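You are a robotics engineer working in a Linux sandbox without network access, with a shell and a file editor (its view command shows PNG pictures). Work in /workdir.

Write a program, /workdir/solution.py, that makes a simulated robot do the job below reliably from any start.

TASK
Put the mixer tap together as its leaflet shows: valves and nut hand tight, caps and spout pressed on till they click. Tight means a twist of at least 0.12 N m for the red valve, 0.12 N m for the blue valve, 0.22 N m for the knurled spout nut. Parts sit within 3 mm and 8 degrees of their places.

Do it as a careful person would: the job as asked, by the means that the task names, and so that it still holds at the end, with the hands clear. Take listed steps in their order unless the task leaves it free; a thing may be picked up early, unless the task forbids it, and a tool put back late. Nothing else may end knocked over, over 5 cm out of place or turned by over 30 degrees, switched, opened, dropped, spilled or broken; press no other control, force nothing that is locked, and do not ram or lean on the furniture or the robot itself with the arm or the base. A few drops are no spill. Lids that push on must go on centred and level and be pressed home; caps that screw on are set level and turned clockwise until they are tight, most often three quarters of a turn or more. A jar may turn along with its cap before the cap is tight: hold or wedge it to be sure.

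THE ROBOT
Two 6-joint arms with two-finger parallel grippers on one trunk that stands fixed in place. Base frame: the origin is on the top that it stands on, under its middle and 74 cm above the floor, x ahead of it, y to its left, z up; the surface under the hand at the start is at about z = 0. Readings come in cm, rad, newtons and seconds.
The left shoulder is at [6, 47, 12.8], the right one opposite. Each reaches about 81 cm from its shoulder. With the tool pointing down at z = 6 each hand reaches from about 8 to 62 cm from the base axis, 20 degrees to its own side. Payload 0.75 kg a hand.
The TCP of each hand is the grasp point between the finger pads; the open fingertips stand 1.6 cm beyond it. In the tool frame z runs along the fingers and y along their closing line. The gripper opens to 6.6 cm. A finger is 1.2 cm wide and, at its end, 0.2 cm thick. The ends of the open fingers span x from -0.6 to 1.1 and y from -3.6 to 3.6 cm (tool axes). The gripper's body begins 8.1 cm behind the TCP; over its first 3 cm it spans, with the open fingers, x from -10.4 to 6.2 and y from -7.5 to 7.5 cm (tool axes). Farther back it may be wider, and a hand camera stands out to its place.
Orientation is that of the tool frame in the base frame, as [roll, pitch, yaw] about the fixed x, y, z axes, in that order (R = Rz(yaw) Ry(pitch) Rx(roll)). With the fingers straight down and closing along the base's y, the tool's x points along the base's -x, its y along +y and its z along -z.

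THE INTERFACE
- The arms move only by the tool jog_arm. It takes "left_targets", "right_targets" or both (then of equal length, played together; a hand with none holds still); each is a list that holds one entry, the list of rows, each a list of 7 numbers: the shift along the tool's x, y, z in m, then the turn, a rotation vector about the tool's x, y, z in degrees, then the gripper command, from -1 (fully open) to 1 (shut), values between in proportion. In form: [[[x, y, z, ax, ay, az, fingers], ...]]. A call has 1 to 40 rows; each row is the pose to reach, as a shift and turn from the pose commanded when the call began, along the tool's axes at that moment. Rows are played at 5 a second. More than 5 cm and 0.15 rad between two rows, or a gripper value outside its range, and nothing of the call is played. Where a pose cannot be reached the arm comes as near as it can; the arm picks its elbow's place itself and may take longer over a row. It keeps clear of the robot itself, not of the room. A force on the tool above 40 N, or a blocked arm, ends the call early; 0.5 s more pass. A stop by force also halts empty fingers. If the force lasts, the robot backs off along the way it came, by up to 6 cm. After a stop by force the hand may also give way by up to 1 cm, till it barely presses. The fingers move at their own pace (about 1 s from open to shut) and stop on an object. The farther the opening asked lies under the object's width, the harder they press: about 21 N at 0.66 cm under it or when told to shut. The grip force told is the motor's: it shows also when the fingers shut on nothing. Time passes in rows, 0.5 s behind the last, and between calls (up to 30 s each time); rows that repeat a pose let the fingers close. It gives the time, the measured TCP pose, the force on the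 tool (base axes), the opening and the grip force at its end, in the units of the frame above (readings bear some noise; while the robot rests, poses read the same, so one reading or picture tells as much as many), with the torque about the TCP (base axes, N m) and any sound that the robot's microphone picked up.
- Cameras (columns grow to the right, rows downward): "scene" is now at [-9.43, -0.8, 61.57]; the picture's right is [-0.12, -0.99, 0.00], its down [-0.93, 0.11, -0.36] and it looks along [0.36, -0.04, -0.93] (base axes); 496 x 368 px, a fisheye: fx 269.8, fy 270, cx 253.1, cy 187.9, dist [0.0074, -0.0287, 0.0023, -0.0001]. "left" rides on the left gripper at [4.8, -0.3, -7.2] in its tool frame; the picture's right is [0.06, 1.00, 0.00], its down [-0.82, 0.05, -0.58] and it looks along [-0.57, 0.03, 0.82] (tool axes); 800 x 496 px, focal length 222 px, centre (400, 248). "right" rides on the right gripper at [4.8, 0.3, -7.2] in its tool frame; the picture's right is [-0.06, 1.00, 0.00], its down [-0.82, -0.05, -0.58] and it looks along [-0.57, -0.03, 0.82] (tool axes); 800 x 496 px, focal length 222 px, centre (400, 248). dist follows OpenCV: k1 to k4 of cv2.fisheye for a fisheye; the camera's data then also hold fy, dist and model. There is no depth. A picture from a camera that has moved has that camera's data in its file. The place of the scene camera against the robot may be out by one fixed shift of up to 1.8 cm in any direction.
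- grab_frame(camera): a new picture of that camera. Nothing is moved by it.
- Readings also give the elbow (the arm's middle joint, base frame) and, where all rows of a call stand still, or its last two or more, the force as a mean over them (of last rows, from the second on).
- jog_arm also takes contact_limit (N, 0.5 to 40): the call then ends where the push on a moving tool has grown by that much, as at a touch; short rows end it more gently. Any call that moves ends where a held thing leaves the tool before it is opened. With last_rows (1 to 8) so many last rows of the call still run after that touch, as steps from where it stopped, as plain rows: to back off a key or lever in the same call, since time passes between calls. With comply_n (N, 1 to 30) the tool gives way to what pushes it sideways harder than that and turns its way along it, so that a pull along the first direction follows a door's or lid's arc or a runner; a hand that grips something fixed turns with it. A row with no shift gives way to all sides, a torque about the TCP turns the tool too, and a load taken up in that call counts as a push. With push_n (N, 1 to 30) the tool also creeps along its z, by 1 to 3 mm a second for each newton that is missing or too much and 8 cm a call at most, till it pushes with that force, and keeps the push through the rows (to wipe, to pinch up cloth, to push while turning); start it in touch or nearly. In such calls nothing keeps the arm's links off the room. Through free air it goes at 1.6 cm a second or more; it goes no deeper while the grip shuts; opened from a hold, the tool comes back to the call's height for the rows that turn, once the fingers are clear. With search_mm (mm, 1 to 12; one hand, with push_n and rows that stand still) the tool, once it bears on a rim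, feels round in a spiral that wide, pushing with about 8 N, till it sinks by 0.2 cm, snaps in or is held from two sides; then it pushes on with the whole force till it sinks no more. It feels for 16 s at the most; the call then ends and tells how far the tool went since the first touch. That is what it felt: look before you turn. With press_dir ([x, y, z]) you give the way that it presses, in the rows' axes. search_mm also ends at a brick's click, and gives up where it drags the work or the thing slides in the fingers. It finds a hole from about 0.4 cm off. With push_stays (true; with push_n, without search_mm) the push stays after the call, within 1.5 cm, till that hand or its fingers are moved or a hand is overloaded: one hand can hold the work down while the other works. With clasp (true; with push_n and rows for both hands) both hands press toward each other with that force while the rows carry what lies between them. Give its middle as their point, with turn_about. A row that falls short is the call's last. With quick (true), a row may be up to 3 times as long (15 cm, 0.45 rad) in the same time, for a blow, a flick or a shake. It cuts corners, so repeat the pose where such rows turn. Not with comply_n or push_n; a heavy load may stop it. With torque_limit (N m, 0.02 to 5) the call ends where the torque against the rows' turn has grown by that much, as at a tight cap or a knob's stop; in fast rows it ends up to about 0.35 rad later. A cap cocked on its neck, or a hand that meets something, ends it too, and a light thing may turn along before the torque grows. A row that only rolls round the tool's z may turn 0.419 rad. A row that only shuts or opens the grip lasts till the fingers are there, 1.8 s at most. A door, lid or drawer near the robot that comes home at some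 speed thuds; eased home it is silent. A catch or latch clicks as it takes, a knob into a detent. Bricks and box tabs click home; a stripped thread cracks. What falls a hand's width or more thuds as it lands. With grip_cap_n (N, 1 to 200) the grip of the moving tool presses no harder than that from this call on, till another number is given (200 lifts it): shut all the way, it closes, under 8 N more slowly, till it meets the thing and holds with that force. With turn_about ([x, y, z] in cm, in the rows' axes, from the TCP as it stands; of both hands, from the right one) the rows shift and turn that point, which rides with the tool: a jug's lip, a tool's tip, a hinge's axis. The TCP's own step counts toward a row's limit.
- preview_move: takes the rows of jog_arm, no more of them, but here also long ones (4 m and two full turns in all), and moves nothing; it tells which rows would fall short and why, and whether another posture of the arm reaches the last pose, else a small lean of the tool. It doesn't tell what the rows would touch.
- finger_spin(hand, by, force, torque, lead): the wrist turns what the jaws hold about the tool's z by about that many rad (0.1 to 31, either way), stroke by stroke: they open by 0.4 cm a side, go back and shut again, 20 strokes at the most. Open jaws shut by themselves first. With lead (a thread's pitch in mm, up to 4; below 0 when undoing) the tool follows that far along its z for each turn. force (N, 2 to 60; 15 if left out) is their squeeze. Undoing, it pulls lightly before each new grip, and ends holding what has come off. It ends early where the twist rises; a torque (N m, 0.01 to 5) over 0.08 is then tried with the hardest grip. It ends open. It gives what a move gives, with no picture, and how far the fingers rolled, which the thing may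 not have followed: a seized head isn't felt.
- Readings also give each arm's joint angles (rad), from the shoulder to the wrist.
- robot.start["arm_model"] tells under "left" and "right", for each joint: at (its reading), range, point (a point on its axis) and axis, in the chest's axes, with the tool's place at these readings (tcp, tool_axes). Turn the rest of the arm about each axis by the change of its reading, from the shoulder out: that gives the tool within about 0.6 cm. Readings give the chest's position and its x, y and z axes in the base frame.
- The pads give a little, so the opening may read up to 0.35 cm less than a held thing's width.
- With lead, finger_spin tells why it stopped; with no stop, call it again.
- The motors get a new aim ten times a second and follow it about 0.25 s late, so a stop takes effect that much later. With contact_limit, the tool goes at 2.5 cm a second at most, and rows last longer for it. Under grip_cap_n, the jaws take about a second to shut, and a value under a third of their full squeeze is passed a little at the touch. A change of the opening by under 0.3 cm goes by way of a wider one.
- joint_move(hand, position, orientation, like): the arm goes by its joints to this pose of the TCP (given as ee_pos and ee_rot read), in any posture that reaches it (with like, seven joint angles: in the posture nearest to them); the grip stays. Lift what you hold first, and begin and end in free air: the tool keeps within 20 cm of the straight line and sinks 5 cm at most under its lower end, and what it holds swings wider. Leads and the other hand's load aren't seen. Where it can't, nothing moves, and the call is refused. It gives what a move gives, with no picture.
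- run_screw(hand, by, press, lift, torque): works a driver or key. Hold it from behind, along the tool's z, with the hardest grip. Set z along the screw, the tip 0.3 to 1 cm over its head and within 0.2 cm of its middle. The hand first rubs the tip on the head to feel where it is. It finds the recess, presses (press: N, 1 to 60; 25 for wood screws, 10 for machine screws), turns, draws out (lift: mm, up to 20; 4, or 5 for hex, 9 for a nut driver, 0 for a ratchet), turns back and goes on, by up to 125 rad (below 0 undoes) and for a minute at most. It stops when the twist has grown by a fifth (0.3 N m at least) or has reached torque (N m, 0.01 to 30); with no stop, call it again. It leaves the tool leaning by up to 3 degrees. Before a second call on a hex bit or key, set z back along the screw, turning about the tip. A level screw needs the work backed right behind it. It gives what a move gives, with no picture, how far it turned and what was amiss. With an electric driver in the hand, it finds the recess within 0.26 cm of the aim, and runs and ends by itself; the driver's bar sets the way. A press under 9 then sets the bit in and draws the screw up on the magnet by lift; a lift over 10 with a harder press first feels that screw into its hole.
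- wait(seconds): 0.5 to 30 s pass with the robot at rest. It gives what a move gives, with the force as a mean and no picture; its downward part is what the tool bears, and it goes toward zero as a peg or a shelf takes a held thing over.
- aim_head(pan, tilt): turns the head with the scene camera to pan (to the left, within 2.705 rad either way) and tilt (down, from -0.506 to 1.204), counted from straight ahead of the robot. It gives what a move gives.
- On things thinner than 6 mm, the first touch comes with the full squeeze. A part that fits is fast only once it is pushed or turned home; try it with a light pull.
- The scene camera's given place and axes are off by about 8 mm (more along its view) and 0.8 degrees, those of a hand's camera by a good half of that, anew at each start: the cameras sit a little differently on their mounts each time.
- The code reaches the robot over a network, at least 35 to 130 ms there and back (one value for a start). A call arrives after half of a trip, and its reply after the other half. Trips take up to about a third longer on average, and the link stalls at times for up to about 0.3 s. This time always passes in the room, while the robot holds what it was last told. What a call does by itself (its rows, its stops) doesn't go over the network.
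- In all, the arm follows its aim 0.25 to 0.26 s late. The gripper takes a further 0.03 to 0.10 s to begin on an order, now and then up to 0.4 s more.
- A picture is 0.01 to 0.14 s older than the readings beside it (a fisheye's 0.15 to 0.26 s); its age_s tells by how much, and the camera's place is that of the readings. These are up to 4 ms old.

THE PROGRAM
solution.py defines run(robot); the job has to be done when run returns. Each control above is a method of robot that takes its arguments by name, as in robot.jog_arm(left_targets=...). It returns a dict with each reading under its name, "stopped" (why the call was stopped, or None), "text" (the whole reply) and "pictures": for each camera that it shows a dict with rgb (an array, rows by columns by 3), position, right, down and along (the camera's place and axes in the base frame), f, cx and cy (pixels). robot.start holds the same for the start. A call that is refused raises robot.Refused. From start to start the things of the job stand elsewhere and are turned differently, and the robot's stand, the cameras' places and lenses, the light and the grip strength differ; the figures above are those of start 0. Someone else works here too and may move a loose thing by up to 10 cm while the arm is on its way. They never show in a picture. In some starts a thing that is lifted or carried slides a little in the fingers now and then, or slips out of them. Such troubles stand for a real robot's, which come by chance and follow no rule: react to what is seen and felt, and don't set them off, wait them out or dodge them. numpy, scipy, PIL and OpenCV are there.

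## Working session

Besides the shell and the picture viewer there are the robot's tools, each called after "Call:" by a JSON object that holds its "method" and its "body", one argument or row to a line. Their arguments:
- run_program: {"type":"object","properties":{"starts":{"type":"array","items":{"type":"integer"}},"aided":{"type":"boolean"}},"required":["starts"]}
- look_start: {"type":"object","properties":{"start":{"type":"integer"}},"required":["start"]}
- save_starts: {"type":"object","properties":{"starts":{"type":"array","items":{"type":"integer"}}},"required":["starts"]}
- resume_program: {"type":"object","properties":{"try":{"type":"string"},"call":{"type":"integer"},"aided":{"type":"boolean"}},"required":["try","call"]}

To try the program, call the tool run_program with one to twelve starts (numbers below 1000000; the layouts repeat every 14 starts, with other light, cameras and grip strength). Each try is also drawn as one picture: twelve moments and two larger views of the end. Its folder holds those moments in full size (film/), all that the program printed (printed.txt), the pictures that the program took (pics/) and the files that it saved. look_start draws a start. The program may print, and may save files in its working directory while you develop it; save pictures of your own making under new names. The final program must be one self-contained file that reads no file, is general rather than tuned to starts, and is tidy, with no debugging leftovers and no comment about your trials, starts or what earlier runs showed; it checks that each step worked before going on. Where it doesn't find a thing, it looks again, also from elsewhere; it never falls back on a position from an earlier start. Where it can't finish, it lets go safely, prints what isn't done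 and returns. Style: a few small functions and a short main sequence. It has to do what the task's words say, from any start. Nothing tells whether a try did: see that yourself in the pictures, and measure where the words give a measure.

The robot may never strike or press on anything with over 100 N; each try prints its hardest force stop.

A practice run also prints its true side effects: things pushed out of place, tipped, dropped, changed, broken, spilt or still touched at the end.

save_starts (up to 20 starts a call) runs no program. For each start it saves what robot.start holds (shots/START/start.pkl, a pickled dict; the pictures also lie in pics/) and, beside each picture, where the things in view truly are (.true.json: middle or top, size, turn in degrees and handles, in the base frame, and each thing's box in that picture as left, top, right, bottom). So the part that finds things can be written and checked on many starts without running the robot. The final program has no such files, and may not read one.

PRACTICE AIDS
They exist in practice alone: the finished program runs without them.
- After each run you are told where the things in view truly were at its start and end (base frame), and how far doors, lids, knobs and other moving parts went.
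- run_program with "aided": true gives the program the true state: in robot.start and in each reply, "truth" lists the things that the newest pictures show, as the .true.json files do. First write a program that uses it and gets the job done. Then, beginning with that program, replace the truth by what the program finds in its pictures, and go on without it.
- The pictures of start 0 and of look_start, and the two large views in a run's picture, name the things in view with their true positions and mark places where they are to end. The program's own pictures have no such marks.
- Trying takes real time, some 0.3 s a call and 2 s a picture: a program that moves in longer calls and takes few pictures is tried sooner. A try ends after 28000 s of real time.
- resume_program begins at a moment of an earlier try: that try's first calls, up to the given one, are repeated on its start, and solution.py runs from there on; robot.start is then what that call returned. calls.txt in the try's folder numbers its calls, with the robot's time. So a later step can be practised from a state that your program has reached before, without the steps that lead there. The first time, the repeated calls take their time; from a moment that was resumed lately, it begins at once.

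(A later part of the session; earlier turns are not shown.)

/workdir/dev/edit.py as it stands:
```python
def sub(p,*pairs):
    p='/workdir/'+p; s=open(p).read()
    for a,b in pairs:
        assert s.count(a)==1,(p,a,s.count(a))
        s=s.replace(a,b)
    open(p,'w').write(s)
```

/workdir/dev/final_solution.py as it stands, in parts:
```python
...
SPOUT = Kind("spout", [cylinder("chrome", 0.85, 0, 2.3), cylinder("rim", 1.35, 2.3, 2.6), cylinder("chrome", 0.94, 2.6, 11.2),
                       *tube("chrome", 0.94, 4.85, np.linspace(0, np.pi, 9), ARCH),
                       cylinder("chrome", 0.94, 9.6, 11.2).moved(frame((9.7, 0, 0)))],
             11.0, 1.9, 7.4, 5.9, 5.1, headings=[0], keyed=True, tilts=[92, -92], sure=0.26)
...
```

Call:
{"method": "run_program", "body": {
  "starts": [100,101,102,103,104,105,106,107,108,109,110,111]
}}

```text
start 100: the program crashed; ended at 659 s after 397 calls; force stops 0; side effects: mx hot valve is still touched; picture: runs/023_start100/film.png
truly, at the start (base frame, cm): cover plate middle [7.4, -13.3, 0.7], turned 6.0 degrees; valve seat middle [44.8, -23.9, 0.7], turned 150.0 degrees; seal ring middle [42.2, 22.2, 1.7], turned -90.0 degrees; valve seat middle [42.6, -12.9, 0.7], turned 20.0 degrees; seal ring middle [42.2, 14.9, 1.7], turned -89.0 degrees; flow limiter middle [17.1, 3.4, 0.7], turned -96.0 degrees; seal ring middle [42.2, 9.8, 1.7], turned -90.0 degrees; valve shroud middle [24.3, -5.8, 2.5], turned 177.0 degrees; cross handle middle [31.6, 15.9, 1.0], turned 94.0 degrees; valve shroud middle [12.9, 12.2, 2.5], turned -175.0 degrees; cross handle middle [21.2, 15.9, 1.0], turned 39.0 degrees; red valve middle [21.4, -44.6, 3.3], turned -148.0 degrees; red index cap middle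 [15.4, -22.1, 0.6], turned -174.0 degrees; blue valve middle [43.6, -19.0, 3.3], turned 41.0 degrees; blue index cap middle [18.4, -46.0, 0.6], turned 57.0 degrees; knurled spout nut middle [4.0, -29.9, 1.6], turned 123.0 degrees
truly, at the end (base frame, cm): cover plate middle [33.2, -9.1, 3.1], turned -90.0 degrees; seal ring middle [33.2, -0.1, 6.3], turned -150.0 degrees; seal ring middle [33.1, -9.0, 6.3], turned 179.0 degrees; flow limiter middle [33.2, -9.0, 4.3], turned -105.0 degrees; seal ring middle [33.2, -18.1, 6.3], turned 179.0 degrees; valve shroud middle [15.3, -9.9, 2.5], turned 175.0 degrees; cross handle middle [31.6, 15.9, 1.0], turned 94.0 degrees; valve shroud middle [12.9, 12.2, 2.5], turned -175.0 degrees; cross handle middle [21.2, 15.9, 1.0], turned 39.0 degrees; red valve middle [33.2, 0.0, 8.4], turned -61.0 degrees; red index cap middle [15.4, -22.1, 0.6], turned -174.0 degrees; blue valve middle [43.6, -19.0, 3.3], turned 41.0 degrees; blue index cap middle [18.4, -46.0, 0.6], turned 57.0 degrees; knurled spout nut middle [4.0, -29.9, 1.6], turned 123.0 degrees; swan neck spout middle [42.9, -31.5, 9.1], turned 90.0 degrees; mixer tap leaflet middle [59.2, -2.3, 13.3], turned -85.0 degrees
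Trying again: the right hand lost what it held.
Traceback (most recent call last):
  File "solution.py", line 1664, in run
    do_step(bench, *steps[0])
    ~~~~~~~^^^^^^^^^^^^^^^^^^
  File "solution.py", line 1646, in do_step
    screw(bench, bench.fitted(kind, y))
    ~~~~~^^^^^^^^^^^^^^^^^^^^^^^^^^^^^^
  File "solution.py", line 1560, in screw
    let_go(arm, part, frame((0, part.pose[1, 3], kind.seat)) @ about("z", heading(arm.pose @ hold)))
    ~~~~~~^^^^^^^^^^^^^^^^^^^^^^^^^^^^^^^^^^^^^^^^^^^^^^^^^^^^^^^^^^^^^^^^^^^^^^^^^^^^^^^^^^^^^^^^^^
  File "solution.py", line 1327, in let_go
    hooked, arm.part = from_the_side(arm) and part.upright, None
                       ~~~~~~~~~~~~~^^^^^
  File "solution.py", line 1308, in from_the_side
    return arm.part.kind is SPOUT and abs(arm.hold[1, 1]) < 0.5
           ^^^^^^^^^^^^^
AttributeError: 'NoneType' object has no attribute 'kind'

start 101: the program crashed; ended at 576 s after 340 calls; force stops 0; side effects: mx hot valve is still touched; picture: runs/023_start101/film.png
truly, at the start (base frame, cm): cover plate middle [19.9, -12.7, 0.7], turned 65.0 degrees; valve seat middle [51.3, -0.5, 0.7], turned 178.0 degrees; seal ring middle [46.9, 27.7, 1.7], turned -92.0 degrees; valve seat middle [53.5, 15.3, 0.7], turned 105.0 degrees; seal ring middle [47.0, 22.3, 1.7], turned -90.0 degrees; flow limiter middle [12.9, 8.8, 0.7], turned 61.0 degrees; seal ring middle [47.5, 16.8, 1.7], turned -98.0 degrees; valve shroud middle [28.5, 12.5, 2.5], turned 105.0 degrees; cross handle middle [18.6, 28.1, 1.0], turned 147.0 degrees; valve shroud middle [21.5, 5.0, 2.5], turned -146.0 degrees; cross handle middle [30.1, 23.7, 1.0], turned -76.0 degrees; red valve middle [23.6, -20.9, 3.3], turned -36.0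 degrees; red index cap middle [28.7, -44.7, 0.6], turned -164.0 degrees; blue valve middle [17.5, -28.9, 3.3], turned -112.0 degrees; blue index cap middle [49.4, -11.5, 0.6], turned 159.0 degrees; knurled spout nut middle [36.9, -35.6, 1.6], turned 137.0 degrees
truly, at the end (base frame, cm): cover plate middle [38.1, -4.1, 3.1], turned 90.0 degrees; seal ring middle [38.1, 5.1, 6.3], turned -63.0 degrees; seal ring middle [38.2, -4.0, 6.3], turned 44.0 degrees; flow limiter middle [38.2, -3.9, 4.3], turned 25.0 degrees; seal ring middle [38.2, -13.1, 6.3], turned 155.0 degrees; valve shroud middle [28.5, 12.5, 2.5], turned 105.0 degrees; cross handle middle [18.6, 28.1, 1.0], turned 147.0 degrees; valve shroud middle [21.5, 5.0, 2.5], turned -146.0 degrees; cross handle middle [30.1, 23.7, 1.0], turned -76.0 degrees; red valve middle [38.2, 5.0, 8.4], turned -91.0 degrees; red index cap middle [28.7, -44.7, 0.6], turned -164.0 degrees; blue valve middle [17.5, -28.9, 3.3], turned -112.0 degrees; blue index cap middle [49.4, -11.5, 0.6], turned 159.0 degrees; knurled spout nut middle [36.9, -35.6, 1.6], turned 137.0 degrees; swan neck spout middle [47.9, -26.5, 9.1], turned 90.0 degrees; mixer tap leaflet middle [67.0, -4.0, 13.3], turned -92.0 degrees
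Traceback (most recent call last):
  File "solution.py", line 1664, in run
    do_step(bench, *steps[0])
    ~~~~~~~^^^^^^^^^^^^^^^^^^
  File "solution.py", line 1646, in do_step
    screw(bench, bench.fitted(kind, y))
    ~~~~~^^^^^^^^^^^^^^^^^^^^^^^^^^^^^^
  File "solution.py", line 1560, in screw
    let_go(arm, part, frame((0, part.pose[1, 3], kind.seat)) @ about("z", heading(arm.pose @ hold)))
    ~~~~~~^^^^^^^^^^^^^^^^^^^^^^^^^^^^^^^^^^^^^^^^^^^^^^^^^^^^^^^^^^^^^^^^^^^^^^^^^^^^^^^^^^^^^^^^^^
  File "solution.py", line 1327, in let_go
    hooked, arm.part = from_the_side(arm) and part.upright, None
                       ~~~~~~~~~~~~~^^^^^
  File "solution.py", line 1308, in from_the_side
    return arm.part.kind is SPOUT and abs(arm.hold[1, 1]) < 0.5
           ^^^^^^^^^^^^^
AttributeError: 'NoneType' object has no attribute 'kind'

start 102: the program crashed; ended at 622 s after 390 calls; force stops 0; side effects: mx hot valve is still touched; picture: runs/023_start102/film.png
truly, at the start (base frame, cm): cover plate middle [24.7, 1.1, 0.7], turned -78.0 degrees; valve seat middle [33.3, -20.4, 0.7], turned -112.0 degrees; seal ring middle [47.4, 27.2, 1.7], turned -80.0 degrees; valve seat middle [47.1, -16.9, 0.7], turned -34.0 degrees; seal ring middle [46.9, 21.5, 1.7], turned -86.0 degrees; flow limiter middle [41.7, 23.7, 0.7], turned -55.0 degrees; seal ring middle [46.8, 15.8, 1.7], turned -99.0 degrees; valve shroud middle [15.3, -2.8, 2.5], turned 67.0 degrees; cross handle middle [33.5, 27.2, 1.0], turned 77.0 degrees; valve shroud middle [33.2, 18.7, 2.5], turned 91.0 degrees; cross handle middle [21.0, 19.7, 1.0], turned -98.0 degrees; red valve middle [44.6, -41.2, 3.3], turned 161.0 degrees; red index cap middle [54.3, -34.8, 0.6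], turned -46.0 degrees; blue valve middle [33.9, -36.4, 3.3], turned 9.0 degrees; blue index cap middle [14.9, -35.9, 0.6], turned 38.0 degrees; knurled spout nut middle [12.1, -11.8, 1.6], turned -54.0 degrees
truly, at the end (base frame, cm): cover plate middle [38.3, -4.0, 3.1], turned -90.0 degrees; seal ring middle [38.2, 5.0, 6.3], turned -138.0 degrees; flow limiter middle [38.2, -4.0, 4.3], turned 56.0 degrees; seal ring middle [38.2, -4.0, 6.3], turned -165.0 degrees; valve shroud middle [15.3, -2.8, 2.5], turned 67.0 degrees; cross handle middle [33.5, 27.2, 1.0], turned 77.0 degrees; valve shroud middle [33.2, 18.7, 2.5], turned 91.0 degrees; cross handle middle [21.0, 19.7, 1.0], turned -98.0 degrees; red valve middle [38.2, 5.0, 8.4], turned -151.0 degrees; red index cap middle [54.3, -34.8, 0.6], turned -46.0 degrees; blue valve middle [33.9, -36.4, 3.3], turned 9.0 degrees; blue index cap middle [14.9, -35.9, 0.6], turned 38.0 degrees; knurled spout nut middle [12.1, -11.8, 1.6], turned -54.0 degrees; swan neck spout middle [47.9, -26.5, 9.1], turned 90.0 degrees; mixer tap leaflet middle [66.3, 0.7, 13.3], turned -92.0 degrees; cutlery pot middle [39.2, 39.5, 4.3], turned -90.0 degrees
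Traceback (most recent call last):
  File "solution.py", line 1664, in run
    do_step(bench, *steps[0])
    ~~~~~~~^^^^^^^^^^^^^^^^^^
  File "solution.py", line 1646, in do_step
    screw(bench, bench.fitted(kind, y))
    ~~~~~^^^^^^^^^^^^^^^^^^^^^^^^^^^^^^
  File "solution.py", line 1560, in screw
    let_go(arm, part, frame((0, part.pose[1, 3], kind.seat)) @ about("z", heading(arm.pose @ hold)))
    ~~~~~~^^^^^^^^^^^^^^^^^^^^^^^^^^^^^^^^^^^^^^^^^^^^^^^^^^^^^^^^^^^^^^^^^^^^^^^^^^^^^^^^^^^^^^^^^^
  File "solution.py", line 1327, in let_go
    hooked, arm.part = from_the_side(arm) and part.upright, None
                       ~~~~~~~~~~~~~^^^^^
  File "solution.py", line 1308, in from_the_side
    return arm.part.kind is SPOUT and abs(arm.hold[1, 1]) < 0.5
           ^^^^^^^^^^^^^
AttributeError: 'NoneType' object has no attribute 'kind'

start 103: the program crashed; ended at 768 s after 488 calls; force stops 0; side effects: mx hot valve is still touched; picture: runs/023_start103/film.png
truly, at the start (base frame, cm): cover plate middle [19.2, 0.8, 0.7], turned -50.0 degrees; valve seat middle [52.7, 16.5, 0.7], turned -39.0 degrees; seal ring middle [47.2, 27.2, 1.7], turned -90.0 degrees; valve seat middle [49.1, 2.8, 0.7], turned -46.0 degrees; seal ring middle [47.2, 20.3, 1.7], turned -91.0 degrees; flow limiter middle [61.2, 26.3, 0.7], turned -139.0 degrees; seal ring middle [47.1, 15.3, 1.7], turned -87.0 degrees; valve shroud middle [27.4, 20.9, 2.5], turned -84.0 degrees; cross handle middle [36.1, 27.6, 1.0], turned 148.0 degrees; valve shroud middle [35.2, 15.5, 2.5], turned 37.0 degrees; cross handle middle [17.1, 17.9, 1.0], turned 135.0 degrees; red valve middle [19.8, -5.8, 3.3], turned 170.0 degrees; red index cap middle [26.4, -42.8, 0.6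], turned -32.0 degrees; blue valve middle [45.7, 0.3, 3.3], turned 140.0 degrees; blue index cap middle [22.7, -17.0, 0.6], turned 72.0 degrees; knurled spout nut middle [33.9, -35.7, 1.6], turned -71.0 degrees
truly, at the end (base frame, cm): cover plate middle [38.2, -4.1, 3.1], turned -90.0 degrees; seal ring middle [38.2, -13.0, 6.3], turned -166.0 degrees; seal ring middle [38.2, -4.0, 6.3], turned 43.0 degrees; flow limiter middle [38.2, -4.0, 4.3], turned 115.0 degrees; seal ring middle [38.2, 5.0, 6.3], turned -143.0 degrees; valve shroud middle [27.4, 20.9, 2.5], turned -84.0 degrees; cross handle middle [36.1, 27.6, 1.0], turned 148.0 degrees; valve shroud middle [35.2, 15.5, 2.5], turned 37.0 degrees; cross handle middle [17.1, 17.9, 1.0], turned 135.0 degrees; red valve middle [38.2, 5.0, 8.4], turned -147.0 degrees; red index cap middle [26.4, -42.8, 0.6], turned -32.0 degrees; blue valve middle [45.7, 0.3, 3.3], turned 140.0 degrees; blue index cap middle [22.7, -17.0, 0.6], turned 72.0 degrees; knurled spout nut middle [33.9, -35.7, 1.6], turned -71.0 degrees; swan neck spout middle [47.9, -26.5, 9.1], turned 90.0 degrees; mixer tap leaflet middle [66.8, -0.4, 13.3], turned -87.0 degrees
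Trying again: the flow limiter does not sit on its place.
Traceback (most recent call last):
  File "solution.py", line 1664, in run
    do_step(bench, *steps[0])
    ~~~~~~~^^^^^^^^^^^^^^^^^^
  File "solution.py", line 1646, in do_step
    screw(bench, bench.fitted(kind, y))
    ~~~~~^^^^^^^^^^^^^^^^^^^^^^^^^^^^^^
  File "solution.py", line 1560, in screw
    let_go(arm, part, frame((0, part.pose[1, 3], kind.seat)) @ about("z", heading(arm.pose @ hold)))
    ~~~~~~^^^^^^^^^^^^^^^^^^^^^^^^^^^^^^^^^^^^^^^^^^^^^^^^^^^^^^^^^^^^^^^^^^^^^^^^^^^^^^^^^^^^^^^^^^
  File "solution.py", line 1327, in let_go
    hooked, arm.part = from_the_side(arm) and part.upright, None
                       ~~~~~~~~~~~~~^^^^^
  File "solution.py", line 1308, in from_the_side
    return arm.part.kind is SPOUT and abs(arm.hold[1, 1]) < 0.5
           ^^^^^^^^^^^^^
AttributeError: 'NoneType' object has no attribute 'kind'

start 104: the program crashed; ended at 641 s after 390 calls; force stops 0; side effects: mx hot valve is still touched; picture: runs/023_start104/film.png
truly, at the start (base frame, cm): cover plate middle [9.9, -3.9, 0.7], turned -88.0 degrees; valve seat middle [46.6, -19.9, 0.7], turned 13.0 degrees; seal ring middle [42.2, 27.2, 1.7], turned -90.0 degrees; valve seat middle [49.6, 1.4, 0.7], turned 168.0 degrees; seal ring middle [42.1, 21.4, 1.7], turned -99.0 degrees; flow limiter middle [42.9, 2.8, 0.7], turned -105.0 degrees; seal ring middle [42.2, 14.8, 1.7], turned -90.0 degrees; valve shroud middle [24.5, 23.4, 2.5], turned 26.0 degrees; cross handle middle [13.4, 22.4, 1.0], turned -39.0 degrees; valve shroud middle [18.3, -5.7, 2.5], turned -90.0 degrees; cross handle middle [19.9, 7.4, 1.0], turned 103.0 degrees; red valve middle [22.5, -36.4, 3.3], turned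 -175.0 degrees; red index cap middle [13.0, -32.5, 0.6], turned 179.0 degrees; blue valve middle [41.7, -4.6, 3.3], turned 100.0 degrees; blue index cap middle [30.8, -33.1, 0.6], turned 29.0 degrees; knurled spout nut middle [42.9, -13.3, 1.6], turned 71.0 degrees
truly, at the end (base frame, cm): cover plate middle [33.2, -4.0, 3.1], turned -90.0 degrees; seal ring middle [33.3, 5.0, 6.3], turned -150.0 degrees; seal ring middle [33.2, -13.0, 6.3], turned 168.0 degrees; flow limiter middle [33.2, -4.1, 4.3], turned -119.0 degrees; seal ring middle [33.2, -4.1, 6.3], turned -150.0 degrees; valve shroud middle [24.5, 23.4, 2.5], turned 26.0 degrees; cross handle middle [13.4, 22.4, 1.0], turned -39.0 degrees; valve shroud middle [18.3, -5.7, 2.5], turned -90.0 degrees; cross handle middle [19.9, 7.4, 1.0], turned 103.0 degrees; red valve middle [33.2, 5.0, 8.4], turned -151.0 degrees; red index cap middle [13.0, -32.5, 0.6], turned 179.0 degrees; blue valve middle [41.7, -4.6, 3.3], turned 100.0 degrees; blue index cap middle [30.8, -33.1, 0.6], turned 29.0 degrees; knurled spout nut middle [42.9, -13.3, 1.6], turned 71.0 degrees; swan neck spout middle [42.9, -26.5, 9.1], turned 90.0 degrees; mixer tap leaflet middle [62.8, -7.9, 13.3], turned -90.0 degrees
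Traceback (most recent call last):
  File "solution.py", line 1664, in run
    do_step(bench, *steps[0])
    ~~~~~~~^^^^^^^^^^^^^^^^^^
  File "solution.py", line 1646, in do_step
    screw(bench, bench.fitted(kind, y))
    ~~~~~^^^^^^^^^^^^^^^^^^^^^^^^^^^^^^
  File "solution.py", line 1560, in screw
    let_go(arm, part, frame((0, part.pose[1, 3], kind.seat)) @ about("z", heading(arm.pose @ hold)))
    ~~~~~~^^^^^^^^^^^^^^^^^^^^^^^^^^^^^^^^^^^^^^^^^^^^^^^^^^^^^^^^^^^^^^^^^^^^^^^^^^^^^^^^^^^^^^^^^^
  File "solution.py", line 1327, in let_go
    hooked, arm.part = from_the_side(arm) and part.upright, None
                       ~~~~~~~~~~~~~^^^^^
  File "solution.py", line 1308, in from_the_side
    return arm.part.kind is SPOUT and abs(arm.hold[1, 1]) < 0.5
           ^^^^^^^^^^^^^
AttributeError: 'NoneType' object has no attribute 'kind'

start 105: the program crashed; ended at 641 s after 388 calls; force stops 0; side effects: mx hot valve is still touched; picture: runs/023_start105/film.png
truly, at the start (base frame, cm): cover plate middle [14.9, -14.1, 0.7], turned 120.0 degrees; valve seat middle [42.5, -24.4, 0.7], turned -47.0 degrees; seal ring middle [42.2, 22.2, 1.7], turned -90.0 degrees; valve seat middle [42.9, -6.7, 0.7], turned -170.0 degrees; seal ring middle [42.2, 16.0, 1.7], turned -90.0 degrees; flow limiter middle [49.1, -4.9, 0.7], turned 25.0 degrees; seal ring middle [41.8, 10.0, 1.7], turned -86.0 degrees; valve shroud middle [9.0, 6.2, 2.5], turned 121.0 degrees; cross handle middle [19.5, 3.1, 1.0], turned -4.0 degrees; valve shroud middle [33.7, 22.9, 2.5], turned -138.0 degrees; cross handle middle [50.1, 28.3, 1.0], turned 118.0 degrees; red valve middle [12.5, -31.3, 3.3], turned 108.0 degrees; red index cap middle [30.0, -37.9, 0.6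], turned -18.0 degrees; blue valve middle [18.5, -27.3, 3.3], turned 10.0 degrees; blue index cap middle [7.4, -31.8, 0.6], turned -160.0 degrees; knurled spout nut middle [48.5, -41.8, 1.6], turned 8.0 degrees
truly, at the end (base frame, cm): cover plate middle [33.2, -9.1, 3.1], turned 90.0 degrees; seal ring middle [33.2, -18.1, 6.3], turned 147.0 degrees; seal ring middle [33.2, 0.1, 6.3], turned -150.0 degrees; seal ring middle [33.2, -9.0, 6.3], turned 170.0 degrees; valve shroud middle [9.0, 6.2, 2.5], turned 121.0 degrees; cross handle middle [19.5, 3.1, 1.0], turned -4.0 degrees; valve shroud middle [33.7, 22.9, 2.5], turned -138.0 degrees; cross handle middle [50.1, 28.3, 1.0], turned 118.0 degrees; red valve middle [33.2, 0.0, 8.4], turned -16.0 degrees; red index cap middle [30.0, -37.9, 0.6], turned -18.0 degrees; blue valve middle [21.3, -6.8, 3.3], turned -31.0 degrees; blue index cap middle [7.4, -31.8, 0.6], turned -160.0 degrees; knurled spout nut middle [48.5, -41.8, 1.6], turned 8.0 degrees; swan neck spout middle [42.9, -31.5, 9.1], turned 90.0 degrees; mixer tap leaflet middle [62.3, -7.5, 13.3], turned -89.0 degrees; cutlery pot middle [34.2, 34.4, 4.3], turned -90.0 degrees
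Traceback (most recent call last):
  File "solution.py", line 1664, in run
    do_step(bench, *steps[0])
    ~~~~~~~^^^^^^^^^^^^^^^^^^
  File "solution.py", line 1646, in do_step
    screw(bench, bench.fitted(kind, y))
    ~~~~~^^^^^^^^^^^^^^^^^^^^^^^^^^^^^^
  File "solution.py", line 1560, in screw
    let_go(arm, part, frame((0, part.pose[1, 3], kind.seat)) @ about("z", heading(arm.pose @ hold)))
    ~~~~~~^^^^^^^^^^^^^^^^^^^^^^^^^^^^^^^^^^^^^^^^^^^^^^^^^^^^^^^^^^^^^^^^^^^^^^^^^^^^^^^^^^^^^^^^^^
  File "solution.py", line 1327, in let_go
    hooked, arm.part = from_the_side(arm) and part.upright, None
                       ~~~~~~~~~~~~~^^^^^
  File "solution.py", line 1308, in from_the_side
    return arm.part.kind is SPOUT and abs(arm.hold[1, 1]) < 0.5
           ^^^^^^^^^^^^^
AttributeError: 'NoneType' object has no attribute 'kind'

start 106: the program crashed; ended at 580 s after 350 calls; force stops 0; side effects: mx hot valve is still touched; picture: runs/023_start106/film.png
truly, at the start (base frame, cm): cover plate middle [14.6, -5.4, 0.7], turned 104.0 degrees; valve seat middle [52.8, 13.2, 0.7], turned 173.0 degrees; seal ring middle [47.3, 27.6, 1.7], turned -96.0 degrees; valve seat middle [25.3, 4.6, 0.7], turned -17.0 degrees; seal ring middle [47.2, 21.0, 1.7], turned -90.0 degrees; flow limiter middle [45.3, -20.9, 0.7], turned -1.0 degrees; seal ring middle [47.3, 14.3, 1.7], turned -81.0 degrees; valve shroud middle [50.3, 4.4, 2.5], turned -2.0 degrees; cross handle middle [22.4, 13.4, 1.0], turned -68.0 degrees; valve shroud middle [62.5, 23.1, 2.5], turned 179.0 degrees; cross handle middle [55.1, 22.4, 1.0], turned 76.0 degrees; red valve middle [15.7, -29.7, 3.3], turned -54.0 degrees; red index cap middle [40.6, -36.6, 0.6],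 turned -113.0 degrees; blue valve middle [28.3, -31.1, 3.3], turned 76.0 degrees; blue index cap middle [47.6, -15.0, 0.6], turned 135.0 degrees; knurled spout nut middle [33.3, -47.4, 1.6], turned 52.0 degrees
truly, at the end (base frame, cm): cover plate middle [38.2, -4.1, 3.1], turned 90.0 degrees; seal ring middle [38.2, -13.0, 6.3], turned 176.0 degrees; seal ring middle [38.1, 5.1, 6.3], turned -150.0 degrees; flow limiter middle [38.2, -4.0, 4.3], turned -172.0 degrees; seal ring middle [38.1, -4.0, 6.3], turned 57.0 degrees; valve shroud middle [50.3, 4.4, 2.5], turned -2.0 degrees; cross handle middle [22.4, 13.4, 1.0], turned -68.0 degrees; cross handle middle [55.1, 22.4, 1.0], turned 76.0 degrees; red valve middle [38.2, 5.0, 8.4], turned -180.0 degrees; red index cap middle [40.6, -36.6, 0.6], turned -113.0 degrees; blue valve middle [28.3, -31.1, 3.3], turned 76.0 degrees; blue index cap middle [47.6, -15.0, 0.6], turned 135.0 degrees; knurled spout nut middle [33.3, -47.4, 1.6], turned 52.0 degrees; swan neck spout middle [47.9, -26.5, 9.1], turned 90.0 degrees; mixer tap leaflet middle [67.6, -4.0, 13.3], turned -90.0 degrees; cutlery pot middle [39.2, 39.4, 4.3], turned -90.0 degrees
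Traceback (most recent call last):
  File "solution.py", line 1664, in run
    do_step(bench, *steps[0])
    ~~~~~~~^^^^^^^^^^^^^^^^^^
  File "solution.py", line 1646, in do_step
    screw(bench, bench.fitted(kind, y))
    ~~~~~^^^^^^^^^^^^^^^^^^^^^^^^^^^^^^
  File "solution.py", line 1560, in screw
    let_go(arm, part, frame((0, part.pose[1, 3], kind.seat)) @ about("z", heading(arm.pose @ hold)))
    ~~~~~~^^^^^^^^^^^^^^^^^^^^^^^^^^^^^^^^^^^^^^^^^^^^^^^^^^^^^^^^^^^^^^^^^^^^^^^^^^^^^^^^^^^^^^^^^^
  File "solution.py", line 1327, in let_go
    hooked, arm.part = from_the_side(arm) and part.upright, None
                       ~~~~~~~~~~~~~^^^^^
  File "solution.py", line 1308, in from_the_side
    return arm.part.kind is SPOUT and abs(arm.hold[1, 1]) < 0.5
           ^^^^^^^^^^^^^
AttributeError: 'NoneType' object has no attribute 'kind'

start 107: the program crashed; ended at 662 s after 398 calls; force stops 0; side effects: mx hot valve is still touched; picture: runs/023_start107/film.png
truly, at the start (base frame, cm): cover plate middle [22.8, -12.5, 0.7], turned 95.0 degrees; valve seat middle [43.7, -0.7, 0.7], turned 161.0 degrees; seal ring middle [42.2, 22.2, 1.7], turned -90.0 degrees; valve seat middle [47.7, -13.1, 0.7], turned -150.0 degrees; seal ring middle [42.0, 16.8, 1.7], turned -91.0 degrees; flow limiter middle [48.6, -3.9, 0.7], turned 69.0 degrees; seal ring middle [42.2, 9.8, 1.7], turned -90.0 degrees; valve shroud middle [11.6, -6.4, 2.5], turned 40.0 degrees; cross handle middle [10.8, 22.8, 1.0], turned -49.0 degrees; valve shroud middle [23.5, 20.1, 2.5], turned -176.0 degrees; cross handle middle [24.2, 9.0, 1.0], turned 72.0 degrees; red valve middle [40.4, -38.6, 3.3], turned 28.0 degrees; red index cap middle [1.9, -24.3, 0.6],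 turned 80.0 degrees; blue valve middle [36.9, -44.1, 3.3], turned 80.0 degrees; blue index cap middle [22.8, -39.5, 0.6], turned 50.0 degrees; knurled spout nut middle [6.1, -15.9, 1.6], turned -119.0 degrees
truly, at the end (base frame, cm): cover plate middle [33.3, -9.1, 3.1], turned 90.0 degrees; seal ring middle [33.3, -9.0, 6.3], turned 179.0 degrees; seal ring middle [33.2, 0.1, 6.3], turned -151.0 degrees; flow limiter middle [33.2, -9.0, 4.3], turned 84.0 degrees; seal ring middle [33.2, -18.0, 6.3], turned 165.0 degrees; valve shroud middle [11.6, -6.4, 2.5], turned 40.0 degrees; cross handle middle [10.8, 22.8, 1.0], turned -49.0 degrees; valve shroud middle [23.5, 20.1, 2.5], turned -176.0 degrees; cross handle middle [24.2, 9.0, 1.0], turned 72.0 degrees; red valve middle [33.2, 0.0, 8.4], turned 137.0 degrees; red index cap middle [1.9, -24.3, 0.6], turned 80.0 degrees; blue valve middle [36.9, -44.1, 3.3], turned 80.0 degrees; blue index cap middle [22.8, -39.5, 0.6], turned 50.0 degrees; knurled spout nut middle [6.1, -15.9, 1.6], turned -119.0 degrees; swan neck spout middle [42.9, -31.5, 9.1], turned 90.0 degrees; mixer tap leaflet middle [62.2, -13.3, 13.3], turned -88.0 degrees
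Traceback (most recent call last):
  File "solution.py", line 1664, in run
    do_step(bench, *steps[0])
    ~~~~~~~^^^^^^^^^^^^^^^^^^
  File "solution.py", line 1646, in do_step
    screw(bench, bench.fitted(kind, y))
    ~~~~~^^^^^^^^^^^^^^^^^^^^^^^^^^^^^^
  File "solution.py", line 1560, in screw
    let_go(arm, part, frame((0, part.pose[1, 3], kind.seat)) @ about("z", heading(arm.pose @ hold)))
    ~~~~~~^^^^^^^^^^^^^^^^^^^^^^^^^^^^^^^^^^^^^^^^^^^^^^^^^^^^^^^^^^^^^^^^^^^^^^^^^^^^^^^^^^^^^^^^^^
  File "solution.py", line 1327, in let_go
    hooked, arm.part = from_the_side(arm) and part.upright, None
                       ~~~~~~~~~~~~~^^^^^
  File "solution.py", line 1308, in from_the_side
    return arm.part.kind is SPOUT and abs(arm.hold[1, 1]) < 0.5
           ^^^^^^^^^^^^^
AttributeError: 'NoneType' object has no attribute 'kind'

start 108: the program ran to its end; ended at 1006 s after 638 calls; force stops 0; side effects: none; picture: runs/023_start108/film.png
truly, at the start (base frame, cm): cover plate middle [27.4, -19.2, 0.7], turned -91.0 degrees; valve seat middle [52.6, -14.2, 0.7], turned -13.0 degrees; seal ring middle [46.8, 16.2, 1.7], turned -94.0 degrees; valve seat middle [54.2, 9.1, 0.7], turned -20.0 degrees; seal ring middle [46.9, 10.9, 1.7], turned -91.0 degrees; flow limiter middle [47.1, -16.3, 0.7], turned 18.0 degrees; seal ring middle [46.6, 4.2, 1.7], turned -93.0 degrees; valve shroud middle [34.8, 2.9, 2.5], turned 35.0 degrees; cross handle middle [17.1, -13.7, 1.0], turned 171.0 degrees; valve shroud middle [24.8, 1.2, 2.5], turned -75.0 degrees; cross handle middle [27.6, 17.9, 1.0], turned 6.0 degrees; red valve middle [24.9, -47.5, 3.3], turned 45.0 degrees; red index cap middle [18.9, -29.7, 0.6], turned 80.0 degrees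; blue valve middle [26.7, -7.6, 4.6], turned -17.0 degrees; blue index cap middle [52.2, -22.3, 0.6], turned 174.0 degrees; knurled spout nut middle [42.6, -51.6, 1.6], turned -177.0 degrees
truly, at the end (base frame, cm): cover plate middle [38.3, -14.0, 3.1], turned -90.0 degrees; seal ring middle [38.1, -5.0, 6.3], turned 57.0 degrees; seal ring middle [38.2, -23.0, 6.3], turned -150.0 degrees; seal ring middle [38.2, -14.0, 6.3], turned 110.0 degrees; valve shroud middle [34.8, 2.9, 2.5], turned 35.0 degrees; cross handle middle [17.1, -13.7, 1.0], turned 171.0 degrees; valve shroud middle [24.8, 1.2, 2.5], turned -75.0 degrees; cross handle middle [27.6, 17.9, 1.0], turned 6.0 degrees; red valve middle [38.6, -3.8, 7.3], turned 170.0 degrees; red index cap middle [18.9, -29.7, 0.6], turned 80.0 degrees; blue valve middle [17.4, -3.9, 3.3], turned -14.0 degrees; knurled spout nut middle [42.6, -51.6, 1.6], turned -177.0 degrees; swan neck spout middle [47.9, -36.5, 9.1], turned 90.0 degrees; short peg middle [25.2, 39.4, 4.4], turned -90.0 degrees; short peg middle [30.2, 39.4, 4.4], turned -90.0 degrees; short peg middle [25.2, 44.2, 4.4], turned -90.0 degrees
Trying again: the fingers missed the seal ring.
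Trying again: the seal ring is not where it was.
Trying again: the right hand lost what it held.
Trying again: the red valve did not go in.
Trying again: the fingers missed the red valve.
Trying again: the red valve is not where it was.
Trying again: the red valve is not where it was.
Trying again: the fingers missed the red valve.
Trying again: the red valve is not where it was.
Trying again: the red valve is not where it was.
Trying again: the red valve is not where it was.
Trying again: the red valve is not where it was.
Trying again: the red valve is not where it was.
Trying again: the red valve is not where it was.
Trying again: the red valve is not where it was.
Stopped: the red valve could not be fitted. Not done: red valve, blue valve, spout nut, valve shroud, valve shroud, cross handle, cross handle, red index cap, blue index cap, spout.

start 109: the program crashed; ended at 624 s after 375 calls; force stops 0; side effects: mx hot valve is still touched; picture: runs/023_start109/film.png
truly, at the start (base frame, cm): cover plate middle [25.4, -4.9, 0.7], turned -91.0 degrees; valve seat middle [31.8, 2.9, 0.7], turned -78.0 degrees; seal ring middle [47.2, 27.2, 1.7], turned -90.0 degrees; valve seat middle [52.7, -13.9, 0.7], turned 89.0 degrees; seal ring middle [47.0, 21.5, 1.7], turned -94.0 degrees; flow limiter middle [57.2, 19.5, 0.7], turned 88.0 degrees; seal ring middle [47.1, 14.6, 1.7], turned -105.0 degrees; valve shroud middle [32.5, 20.9, 2.5], turned 88.0 degrees; cross handle middle [11.4, 6.6, 1.0], turned 69.0 degrees; valve shroud middle [23.1, 25.1, 2.5], turned 106.0 degrees; cross handle middle [52.7, 2.8, 1.0], turned -114.0 degrees; red valve middle [37.6, -41.2, 3.3], turned 168.0 degrees; red index cap middle [32.0, -42.7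, 0.6], turned 109.0 degrees; blue valve middle [44.8, -11.0, 3.3], turned 161.0 degrees; blue index cap middle [11.2, -5.7, 0.6], turned -5.0 degrees; knurled spout nut middle [22.9, -32.7, 1.6], turned 178.0 degrees
truly, at the end (base frame, cm): cover plate middle [38.3, -3.9, 3.1], turned -90.0 degrees; seal ring middle [38.2, -4.0, 6.3], turned 62.0 degrees; seal ring middle [38.2, 5.1, 6.3], turned -154.0 degrees; flow limiter middle [38.2, -3.9, 4.3], turned 61.0 degrees; seal ring middle [38.3, -12.9, 6.4], turned 165.0 degrees; valve shroud middle [32.5, 20.9, 2.5], turned 88.0 degrees; cross handle middle [11.4, 6.6, 1.0], turned 69.0 degrees; valve shroud middle [23.1, 25.1, 2.5], turned 106.0 degrees; cross handle middle [52.7, 2.8, 1.0], turned -114.0 degrees; red valve middle [38.2, 5.0, 8.4], turned -150.0 degrees; red index cap middle [32.0, -42.7, 0.6], turned 109.0 degrees; blue valve middle [44.8, -11.0, 3.3], turned 161.0 degrees; blue index cap middle [11.2, -5.7, 0.6], turned -5.0 degrees; knurled spout nut middle [22.9, -32.7, 1.6], turned 178.0 degrees; swan neck spout middle [47.9, -26.5, 9.1], turned 90.0 degrees; mixer tap leaflet middle [67.6, -4.0, 13.3], turned -90.0 degrees
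Traceback (most recent call last):
  File "solution.py", line 1664, in run
    do_step(bench, *steps[0])
    ~~~~~~~^^^^^^^^^^^^^^^^^^
  File "solution.py", line 1646, in do_step
    screw(bench, bench.fitted(kind, y))
    ~~~~~^^^^^^^^^^^^^^^^^^^^^^^^^^^^^^
  File "solution.py", line 1560, in screw
    let_go(arm, part, frame((0, part.pose[1, 3], kind.seat)) @ about("z", heading(arm.pose @ hold)))
    ~~~~~~^^^^^^^^^^^^^^^^^^^^^^^^^^^^^^^^^^^^^^^^^^^^^^^^^^^^^^^^^^^^^^^^^^^^^^^^^^^^^^^^^^^^^^^^^^
  File "solution.py", line 1327, in let_go
    hooked, arm.part = from_the_side(arm) and part.upright, None
                       ~~~~~~~~~~~~~^^^^^
  File "solution.py", line 1308, in from_the_side
    return arm.part.kind is SPOUT and abs(arm.hold[1, 1]) < 0.5
           ^^^^^^^^^^^^^
AttributeError: 'NoneType' object has no attribute 'kind'

start 110: the program crashed; ended at 614 s after 369 calls; force stops 0; side effects: mx hot valve is still touched; picture: runs/023_start110/film.png
truly, at the start (base frame, cm): cover plate middle [25.5, -5.2, 0.7], turned -94.0 degrees; valve seat middle [50.3, -6.1, 0.7], turned 87.0 degrees; seal ring middle [46.8, 27.8, 1.7], turned -79.0 degrees; valve seat middle [46.3, 1.6, 0.7], turned 98.0 degrees; seal ring middle [47.1, 20.3, 1.7], turned -95.0 degrees; flow limiter middle [49.2, -19.0, 0.7], turned -173.0 degrees; seal ring middle [46.8, 14.5, 1.7], turned -94.0 degrees; valve shroud middle [26.3, 16.5, 2.5], turned -163.0 degrees; cross handle middle [20.8, 25.3, 1.0], turned 98.0 degrees; valve shroud middle [13.2, 8.3, 2.5], turned 11.0 degrees; cross handle middle [36.0, 22.1, 1.0], turned -25.0 degrees; red valve middle [18.2, 1.8, 3.3], turned 73.0 degrees; red index cap middle [33.2, -39.1, 0.6], turned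 117.0 degrees; blue valve middle [41.2, -36.4, 3.3], turned -131.0 degrees; blue index cap middle [25.2, -45.3, 0.6], turned -46.0 degrees; knurled spout nut middle [11.9, -12.1, 1.6], turned -85.0 degrees
truly, at the end (base frame, cm): cover plate middle [38.1, -4.1, 3.1], turned -90.0 degrees; seal ring middle [38.1, -4.0, 6.3], turned 59.0 degrees; seal ring middle [38.2, 5.1, 6.3], turned -156.0 degrees; flow limiter middle [38.2, -4.0, 4.3], turned -176.0 degrees; seal ring middle [38.2, -13.0, 6.3], turned 162.0 degrees; valve shroud middle [26.3, 16.5, 2.5], turned -163.0 degrees; cross handle middle [20.8, 25.3, 1.0], turned 98.0 degrees; valve shroud middle [13.2, 8.3, 2.5], turned 11.0 degrees; cross handle middle [36.0, 22.1, 1.0], turned -25.0 degrees; red valve middle [38.2, 5.0, 8.4], turned 32.0 degrees; red index cap middle [33.2, -39.1, 0.6], turned 117.0 degrees; blue valve middle [41.2, -36.4, 3.3], turned -131.0 degrees; blue index cap middle [25.2, -45.3, 0.6], turned -46.0 degrees; knurled spout nut middle [11.9, -12.1, 1.6], turned -85.0 degrees; swan neck spout middle [47.9, -26.5, 9.1], turned 90.0 degrees; mixer tap leaflet middle [65.6, -8.6, 13.3], turned -90.0 degrees
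Trying again: the valve seat is not where it was.
Traceback (most recent call last):
  File "solution.py", line 1664, in run
    do_step(bench, *steps[0])
    ~~~~~~~^^^^^^^^^^^^^^^^^^
  File "solution.py", line 1646, in do_step
    screw(bench, bench.fitted(kind, y))
    ~~~~~^^^^^^^^^^^^^^^^^^^^^^^^^^^^^^
  File "solution.py", line 1560, in screw
    let_go(arm, part, frame((0, part.pose[1, 3], kind.seat)) @ about("z", heading(arm.pose @ hold)))
    ~~~~~~^^^^^^^^^^^^^^^^^^^^^^^^^^^^^^^^^^^^^^^^^^^^^^^^^^^^^^^^^^^^^^^^^^^^^^^^^^^^^^^^^^^^^^^^^^
  File "solution.py", line 1327, in let_go
    hooked, arm.part = from_the_side(arm) and part.upright, None
                       ~~~~~~~~~~~~~^^^^^
  File "solution.py", line 1308, in from_the_side
    return arm.part.kind is SPOUT and abs(arm.hold[1, 1]) < 0.5
           ^^^^^^^^^^^^^
AttributeError: 'NoneType' object has no attribute 'kind'

start 111: the program crashed; ended at 738 s after 470 calls; force stops 0; side effects: mx hot valve is still touched; picture: runs/023_start111/film.png
truly, at the start (base frame, cm): cover plate middle [14.5, -6.0, 0.7], turned 66.0 degrees; valve seat middle [50.5, 6.3, 0.7], turned -34.0 degrees; seal ring middle [46.9, 26.6, 1.7], turned -89.0 degrees; valve seat middle [30.4, -14.5, 0.7], turned 68.0 degrees; seal ring middle [47.2, 19.7, 1.7], turned -92.0 degrees; flow limiter middle [39.8, 17.2, 0.7], turned 89.0 degrees; seal ring middle [47.3, 14.2, 1.7], turned -93.0 degrees; valve shroud middle [31.6, 21.2, 2.5], turned 13.0 degrees; cross handle middle [20.7, 22.9, 1.0], turned -144.0 degrees; valve shroud middle [27.9, 2.2, 2.5], turned 23.0 degrees; cross handle middle [16.9, 12.3, 1.0], turned 106.0 degrees; red valve middle [21.3, -29.2, 3.3], turned 166.0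 degrees; red index cap middle [18.5, -20.9, 0.6], turned -98.0 degrees; blue valve middle [36.1, -36.6, 3.3], turned 28.0 degrees; blue index cap middle [16.4, -36.1, 0.6], turned 172.0 degrees; knurled spout nut middle [9.1, -30.8, 1.6], turned 64.0 degrees
truly, at the end (base frame, cm): cover plate middle [38.2, -4.1, 3.1], turned 90.0 degrees; seal ring middle [38.2, -4.0, 6.3], turned 46.0 degrees; seal ring middle [38.2, -13.0, 6.3], turned 112.0 degrees; flow limiter middle [38.2, -4.0, 4.3], turned 73.0 degrees; seal ring middle [38.2, 5.1, 6.3], turned -154.0 degrees; valve shroud middle [31.6, 21.2, 2.5], turned 13.0 degrees; cross handle middle [20.7, 22.9, 1.0], turned -144.0 degrees; valve shroud middle [27.9, 2.2, 2.5], turned 23.0 degrees; cross handle middle [16.9, 12.3, 1.0], turned 106.0 degrees; red valve middle [38.2, 5.0, 8.4], turned 58.0 degrees; red index cap middle [18.5, -20.9, 0.6], turned -98.0 degrees; blue valve middle [36.1, -36.6, 3.3], turned 28.0 degrees; blue index cap middle [16.4, -36.1, 0.6], turned 172.0 degrees; knurled spout nut middle [9.1, -30.8, 1.6], turned 64.0 degrees; swan neck spout middle [47.9, -26.5, 9.1], turned 90.0 degrees; mixer tap leaflet middle [67.0, 1.5, 13.3], turned -89.0 degrees
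Trying again: the seal ring did not go in.
Traceback (most recent call last):
  File "solution.py", line 1664, in run
    do_step(bench, *steps[0])
    ~~~~~~~^^^^^^^^^^^^^^^^^^
  File "solution.py", line 1646, in do_step
    screw(bench, bench.fitted(kind, y))
    ~~~~~^^^^^^^^^^^^^^^^^^^^^^^^^^^^^^
  File "solution.py", line 1560, in screw
    let_go(arm, part, frame((0, part.pose[1, 3], kind.seat)) @ about("z", heading(arm.pose @ hold)))
    ~~~~~~^^^^^^^^^^^^^^^^^^^^^^^^^^^^^^^^^^^^^^^^^^^^^^^^^^^^^^^^^^^^^^^^^^^^^^^^^^^^^^^^^^^^^^^^^^
  File "solution.py", line 1327, in let_go
    hooked, arm.part = from_the_side(arm) and part.upright, None
                       ~~~~~~~~~~~~~^^^^^
  File "solution.py", line 1308, in from_the_side
    return arm.part.kind is SPOUT and abs(arm.hold[1, 1]) < 0.5
           ^^^^^^^^^^^^^
AttributeError: 'NoneType' object has no attribute 'kind'
```

```bash
cd /workdir; cd dev; python - <<'E'
from edit import sub
sub('src/70_handling.py',('''    return arm.part.kind is SPOUT and abs(arm.hold[1, 1]) < 0.5''','''    return arm.part is not None and arm.part.kind is SPOUT and abs(arm.hold[1, 1]) < 0.5'''))
E
cd ..; ls runs/023_start108 runs/023_start108/pics | head -20; ls runs/023_start108/pics | wc -l; sed -n '330,470p' runs/023_start108/calls.txt | cut -c1-110 | awk 'NR%1==0' | head -8; grep -n "left the tool\|stopped" runs/023_start108/calls.txt | head
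```

```text
runs/023_start108:
calls.txt
film
film.png
pics
printed.txt
solution.py

runs/023_start108/pics:
000_left.json
000_left.png
000_right.json
000_right.png
000_scene.json
000_scene.png
004_scene.json
004_scene.png
005_left.json
005_left.png
007_left.json
262
330 561.2 s jog_arm
331 561.3 s grab_frame
332 563.0 s jog_arm
333 564.0 s jog_arm
334 565.5 s jog_arm
335 566.5 s jog_arm
336 568.2 s jog_arm
337 569.8 s jog_arm
```

View /workdir/runs/023_start108/film.png

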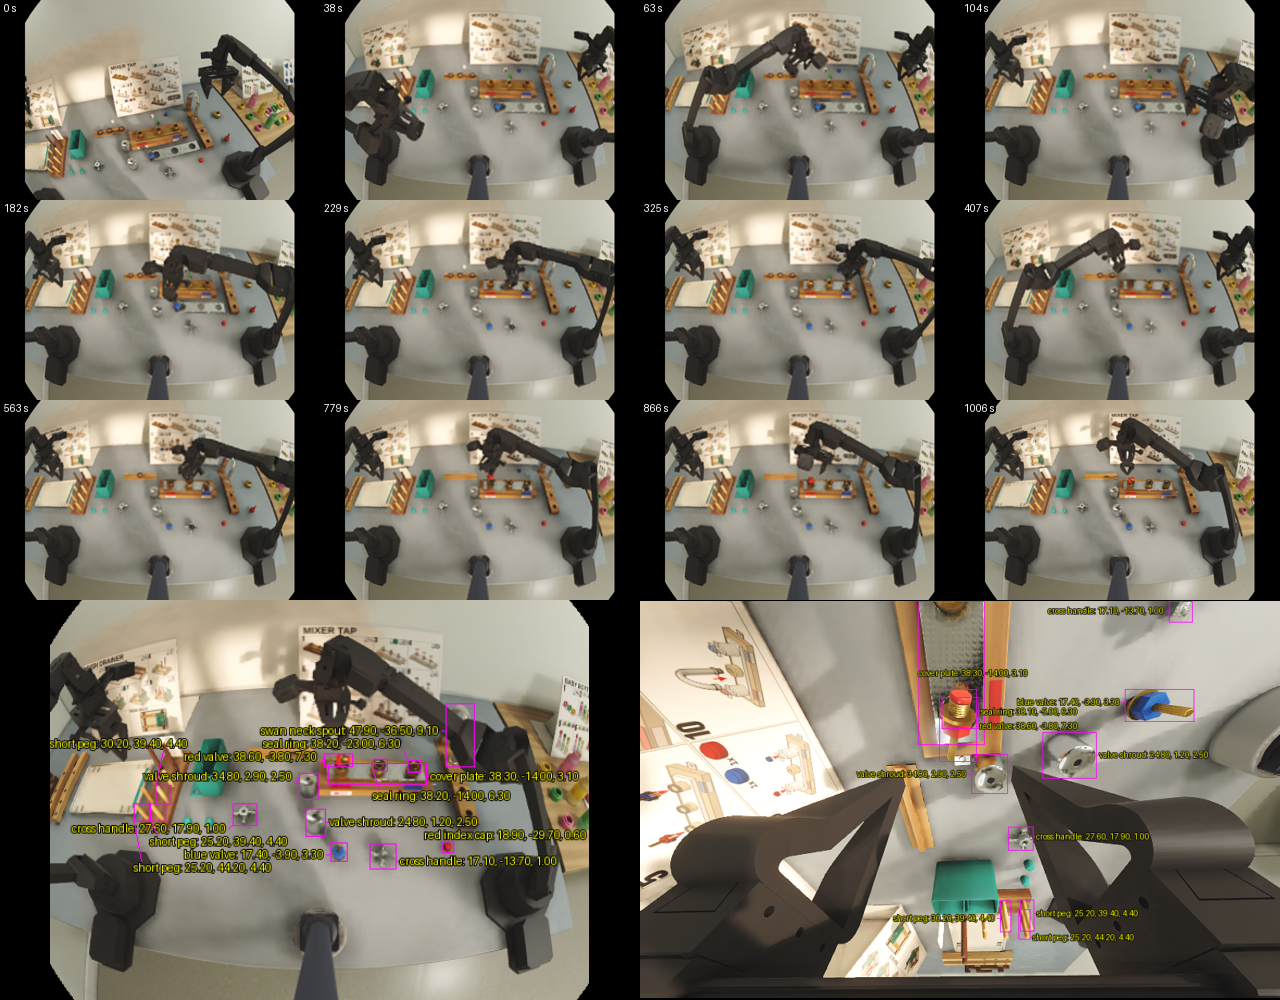

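```bash
cd /workdir; grep grab_frame runs/023_start108/calls.txt | awk '$2>590{printf "%s(%d) ",$1,$2}'; echo; ls runs/023_start108/pics/*.png | xargs -n1 basename | tail -62 | tr '\n' ' '; cat runs/023_start108/pics/005_left.json
```

```text
355(597) 364(616) 367(619) 376(632) 383(641) 385(642) 387(648) 389(650) 398(666) 439(720) 474(765) 505(807) 514(821) 516(823) 524(836) 540(858) 542(860) 545(867) 547(869) 572(918) 574(920) 578(923) 582(926) 584(928) 610(982) 614(985) 618(988) 622(992) 626(995) 630(999) 634(1002) 
252_left.png 262_left.png 270_left.png 272_left.png 276_left.png 279_left.png 287_left.png 297_right.png 299_right.png 310_right.png 318_left.png 320_left.png 322_left.png 324_left.png 326_left.png 328_left.png 333_right.png 335_right.png 347_right.png 349_right.png 351_right.png 354_right.png 356_right.png 358_right.png 360_right.png 362_right.png 371_right.png 379_right.png 381_right.png 384_left.png 387_left.png 397_left.png 406_right.png 409_right.png 419_right.png 426_right.png 428_right.png 430_right.png 432_right.png 442_right.png 484_right.png 520_right.png 552_right.png 562_right.png 564_right.png 572_right.png 588_right.png 590_right.png 594_right.png 596_right.png 622_right.png 624_right.png 628_right.png 632_right.png 634_right.png 661_right.png 665_right.png 669_right.png 673_right.png 677_right.png 681_right.png 685_right.png {"position": [20.43, 39.7, 35.24], "right": [0.3354, 0.942, 0.0012], "down": [0.7694, -0.2747, 0.5768], "along": [0.5437, -0.1925, -0.8169], "f": 221.5, "cx": 400.0, "cy": 248.0, "age_s": 0.039}
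```

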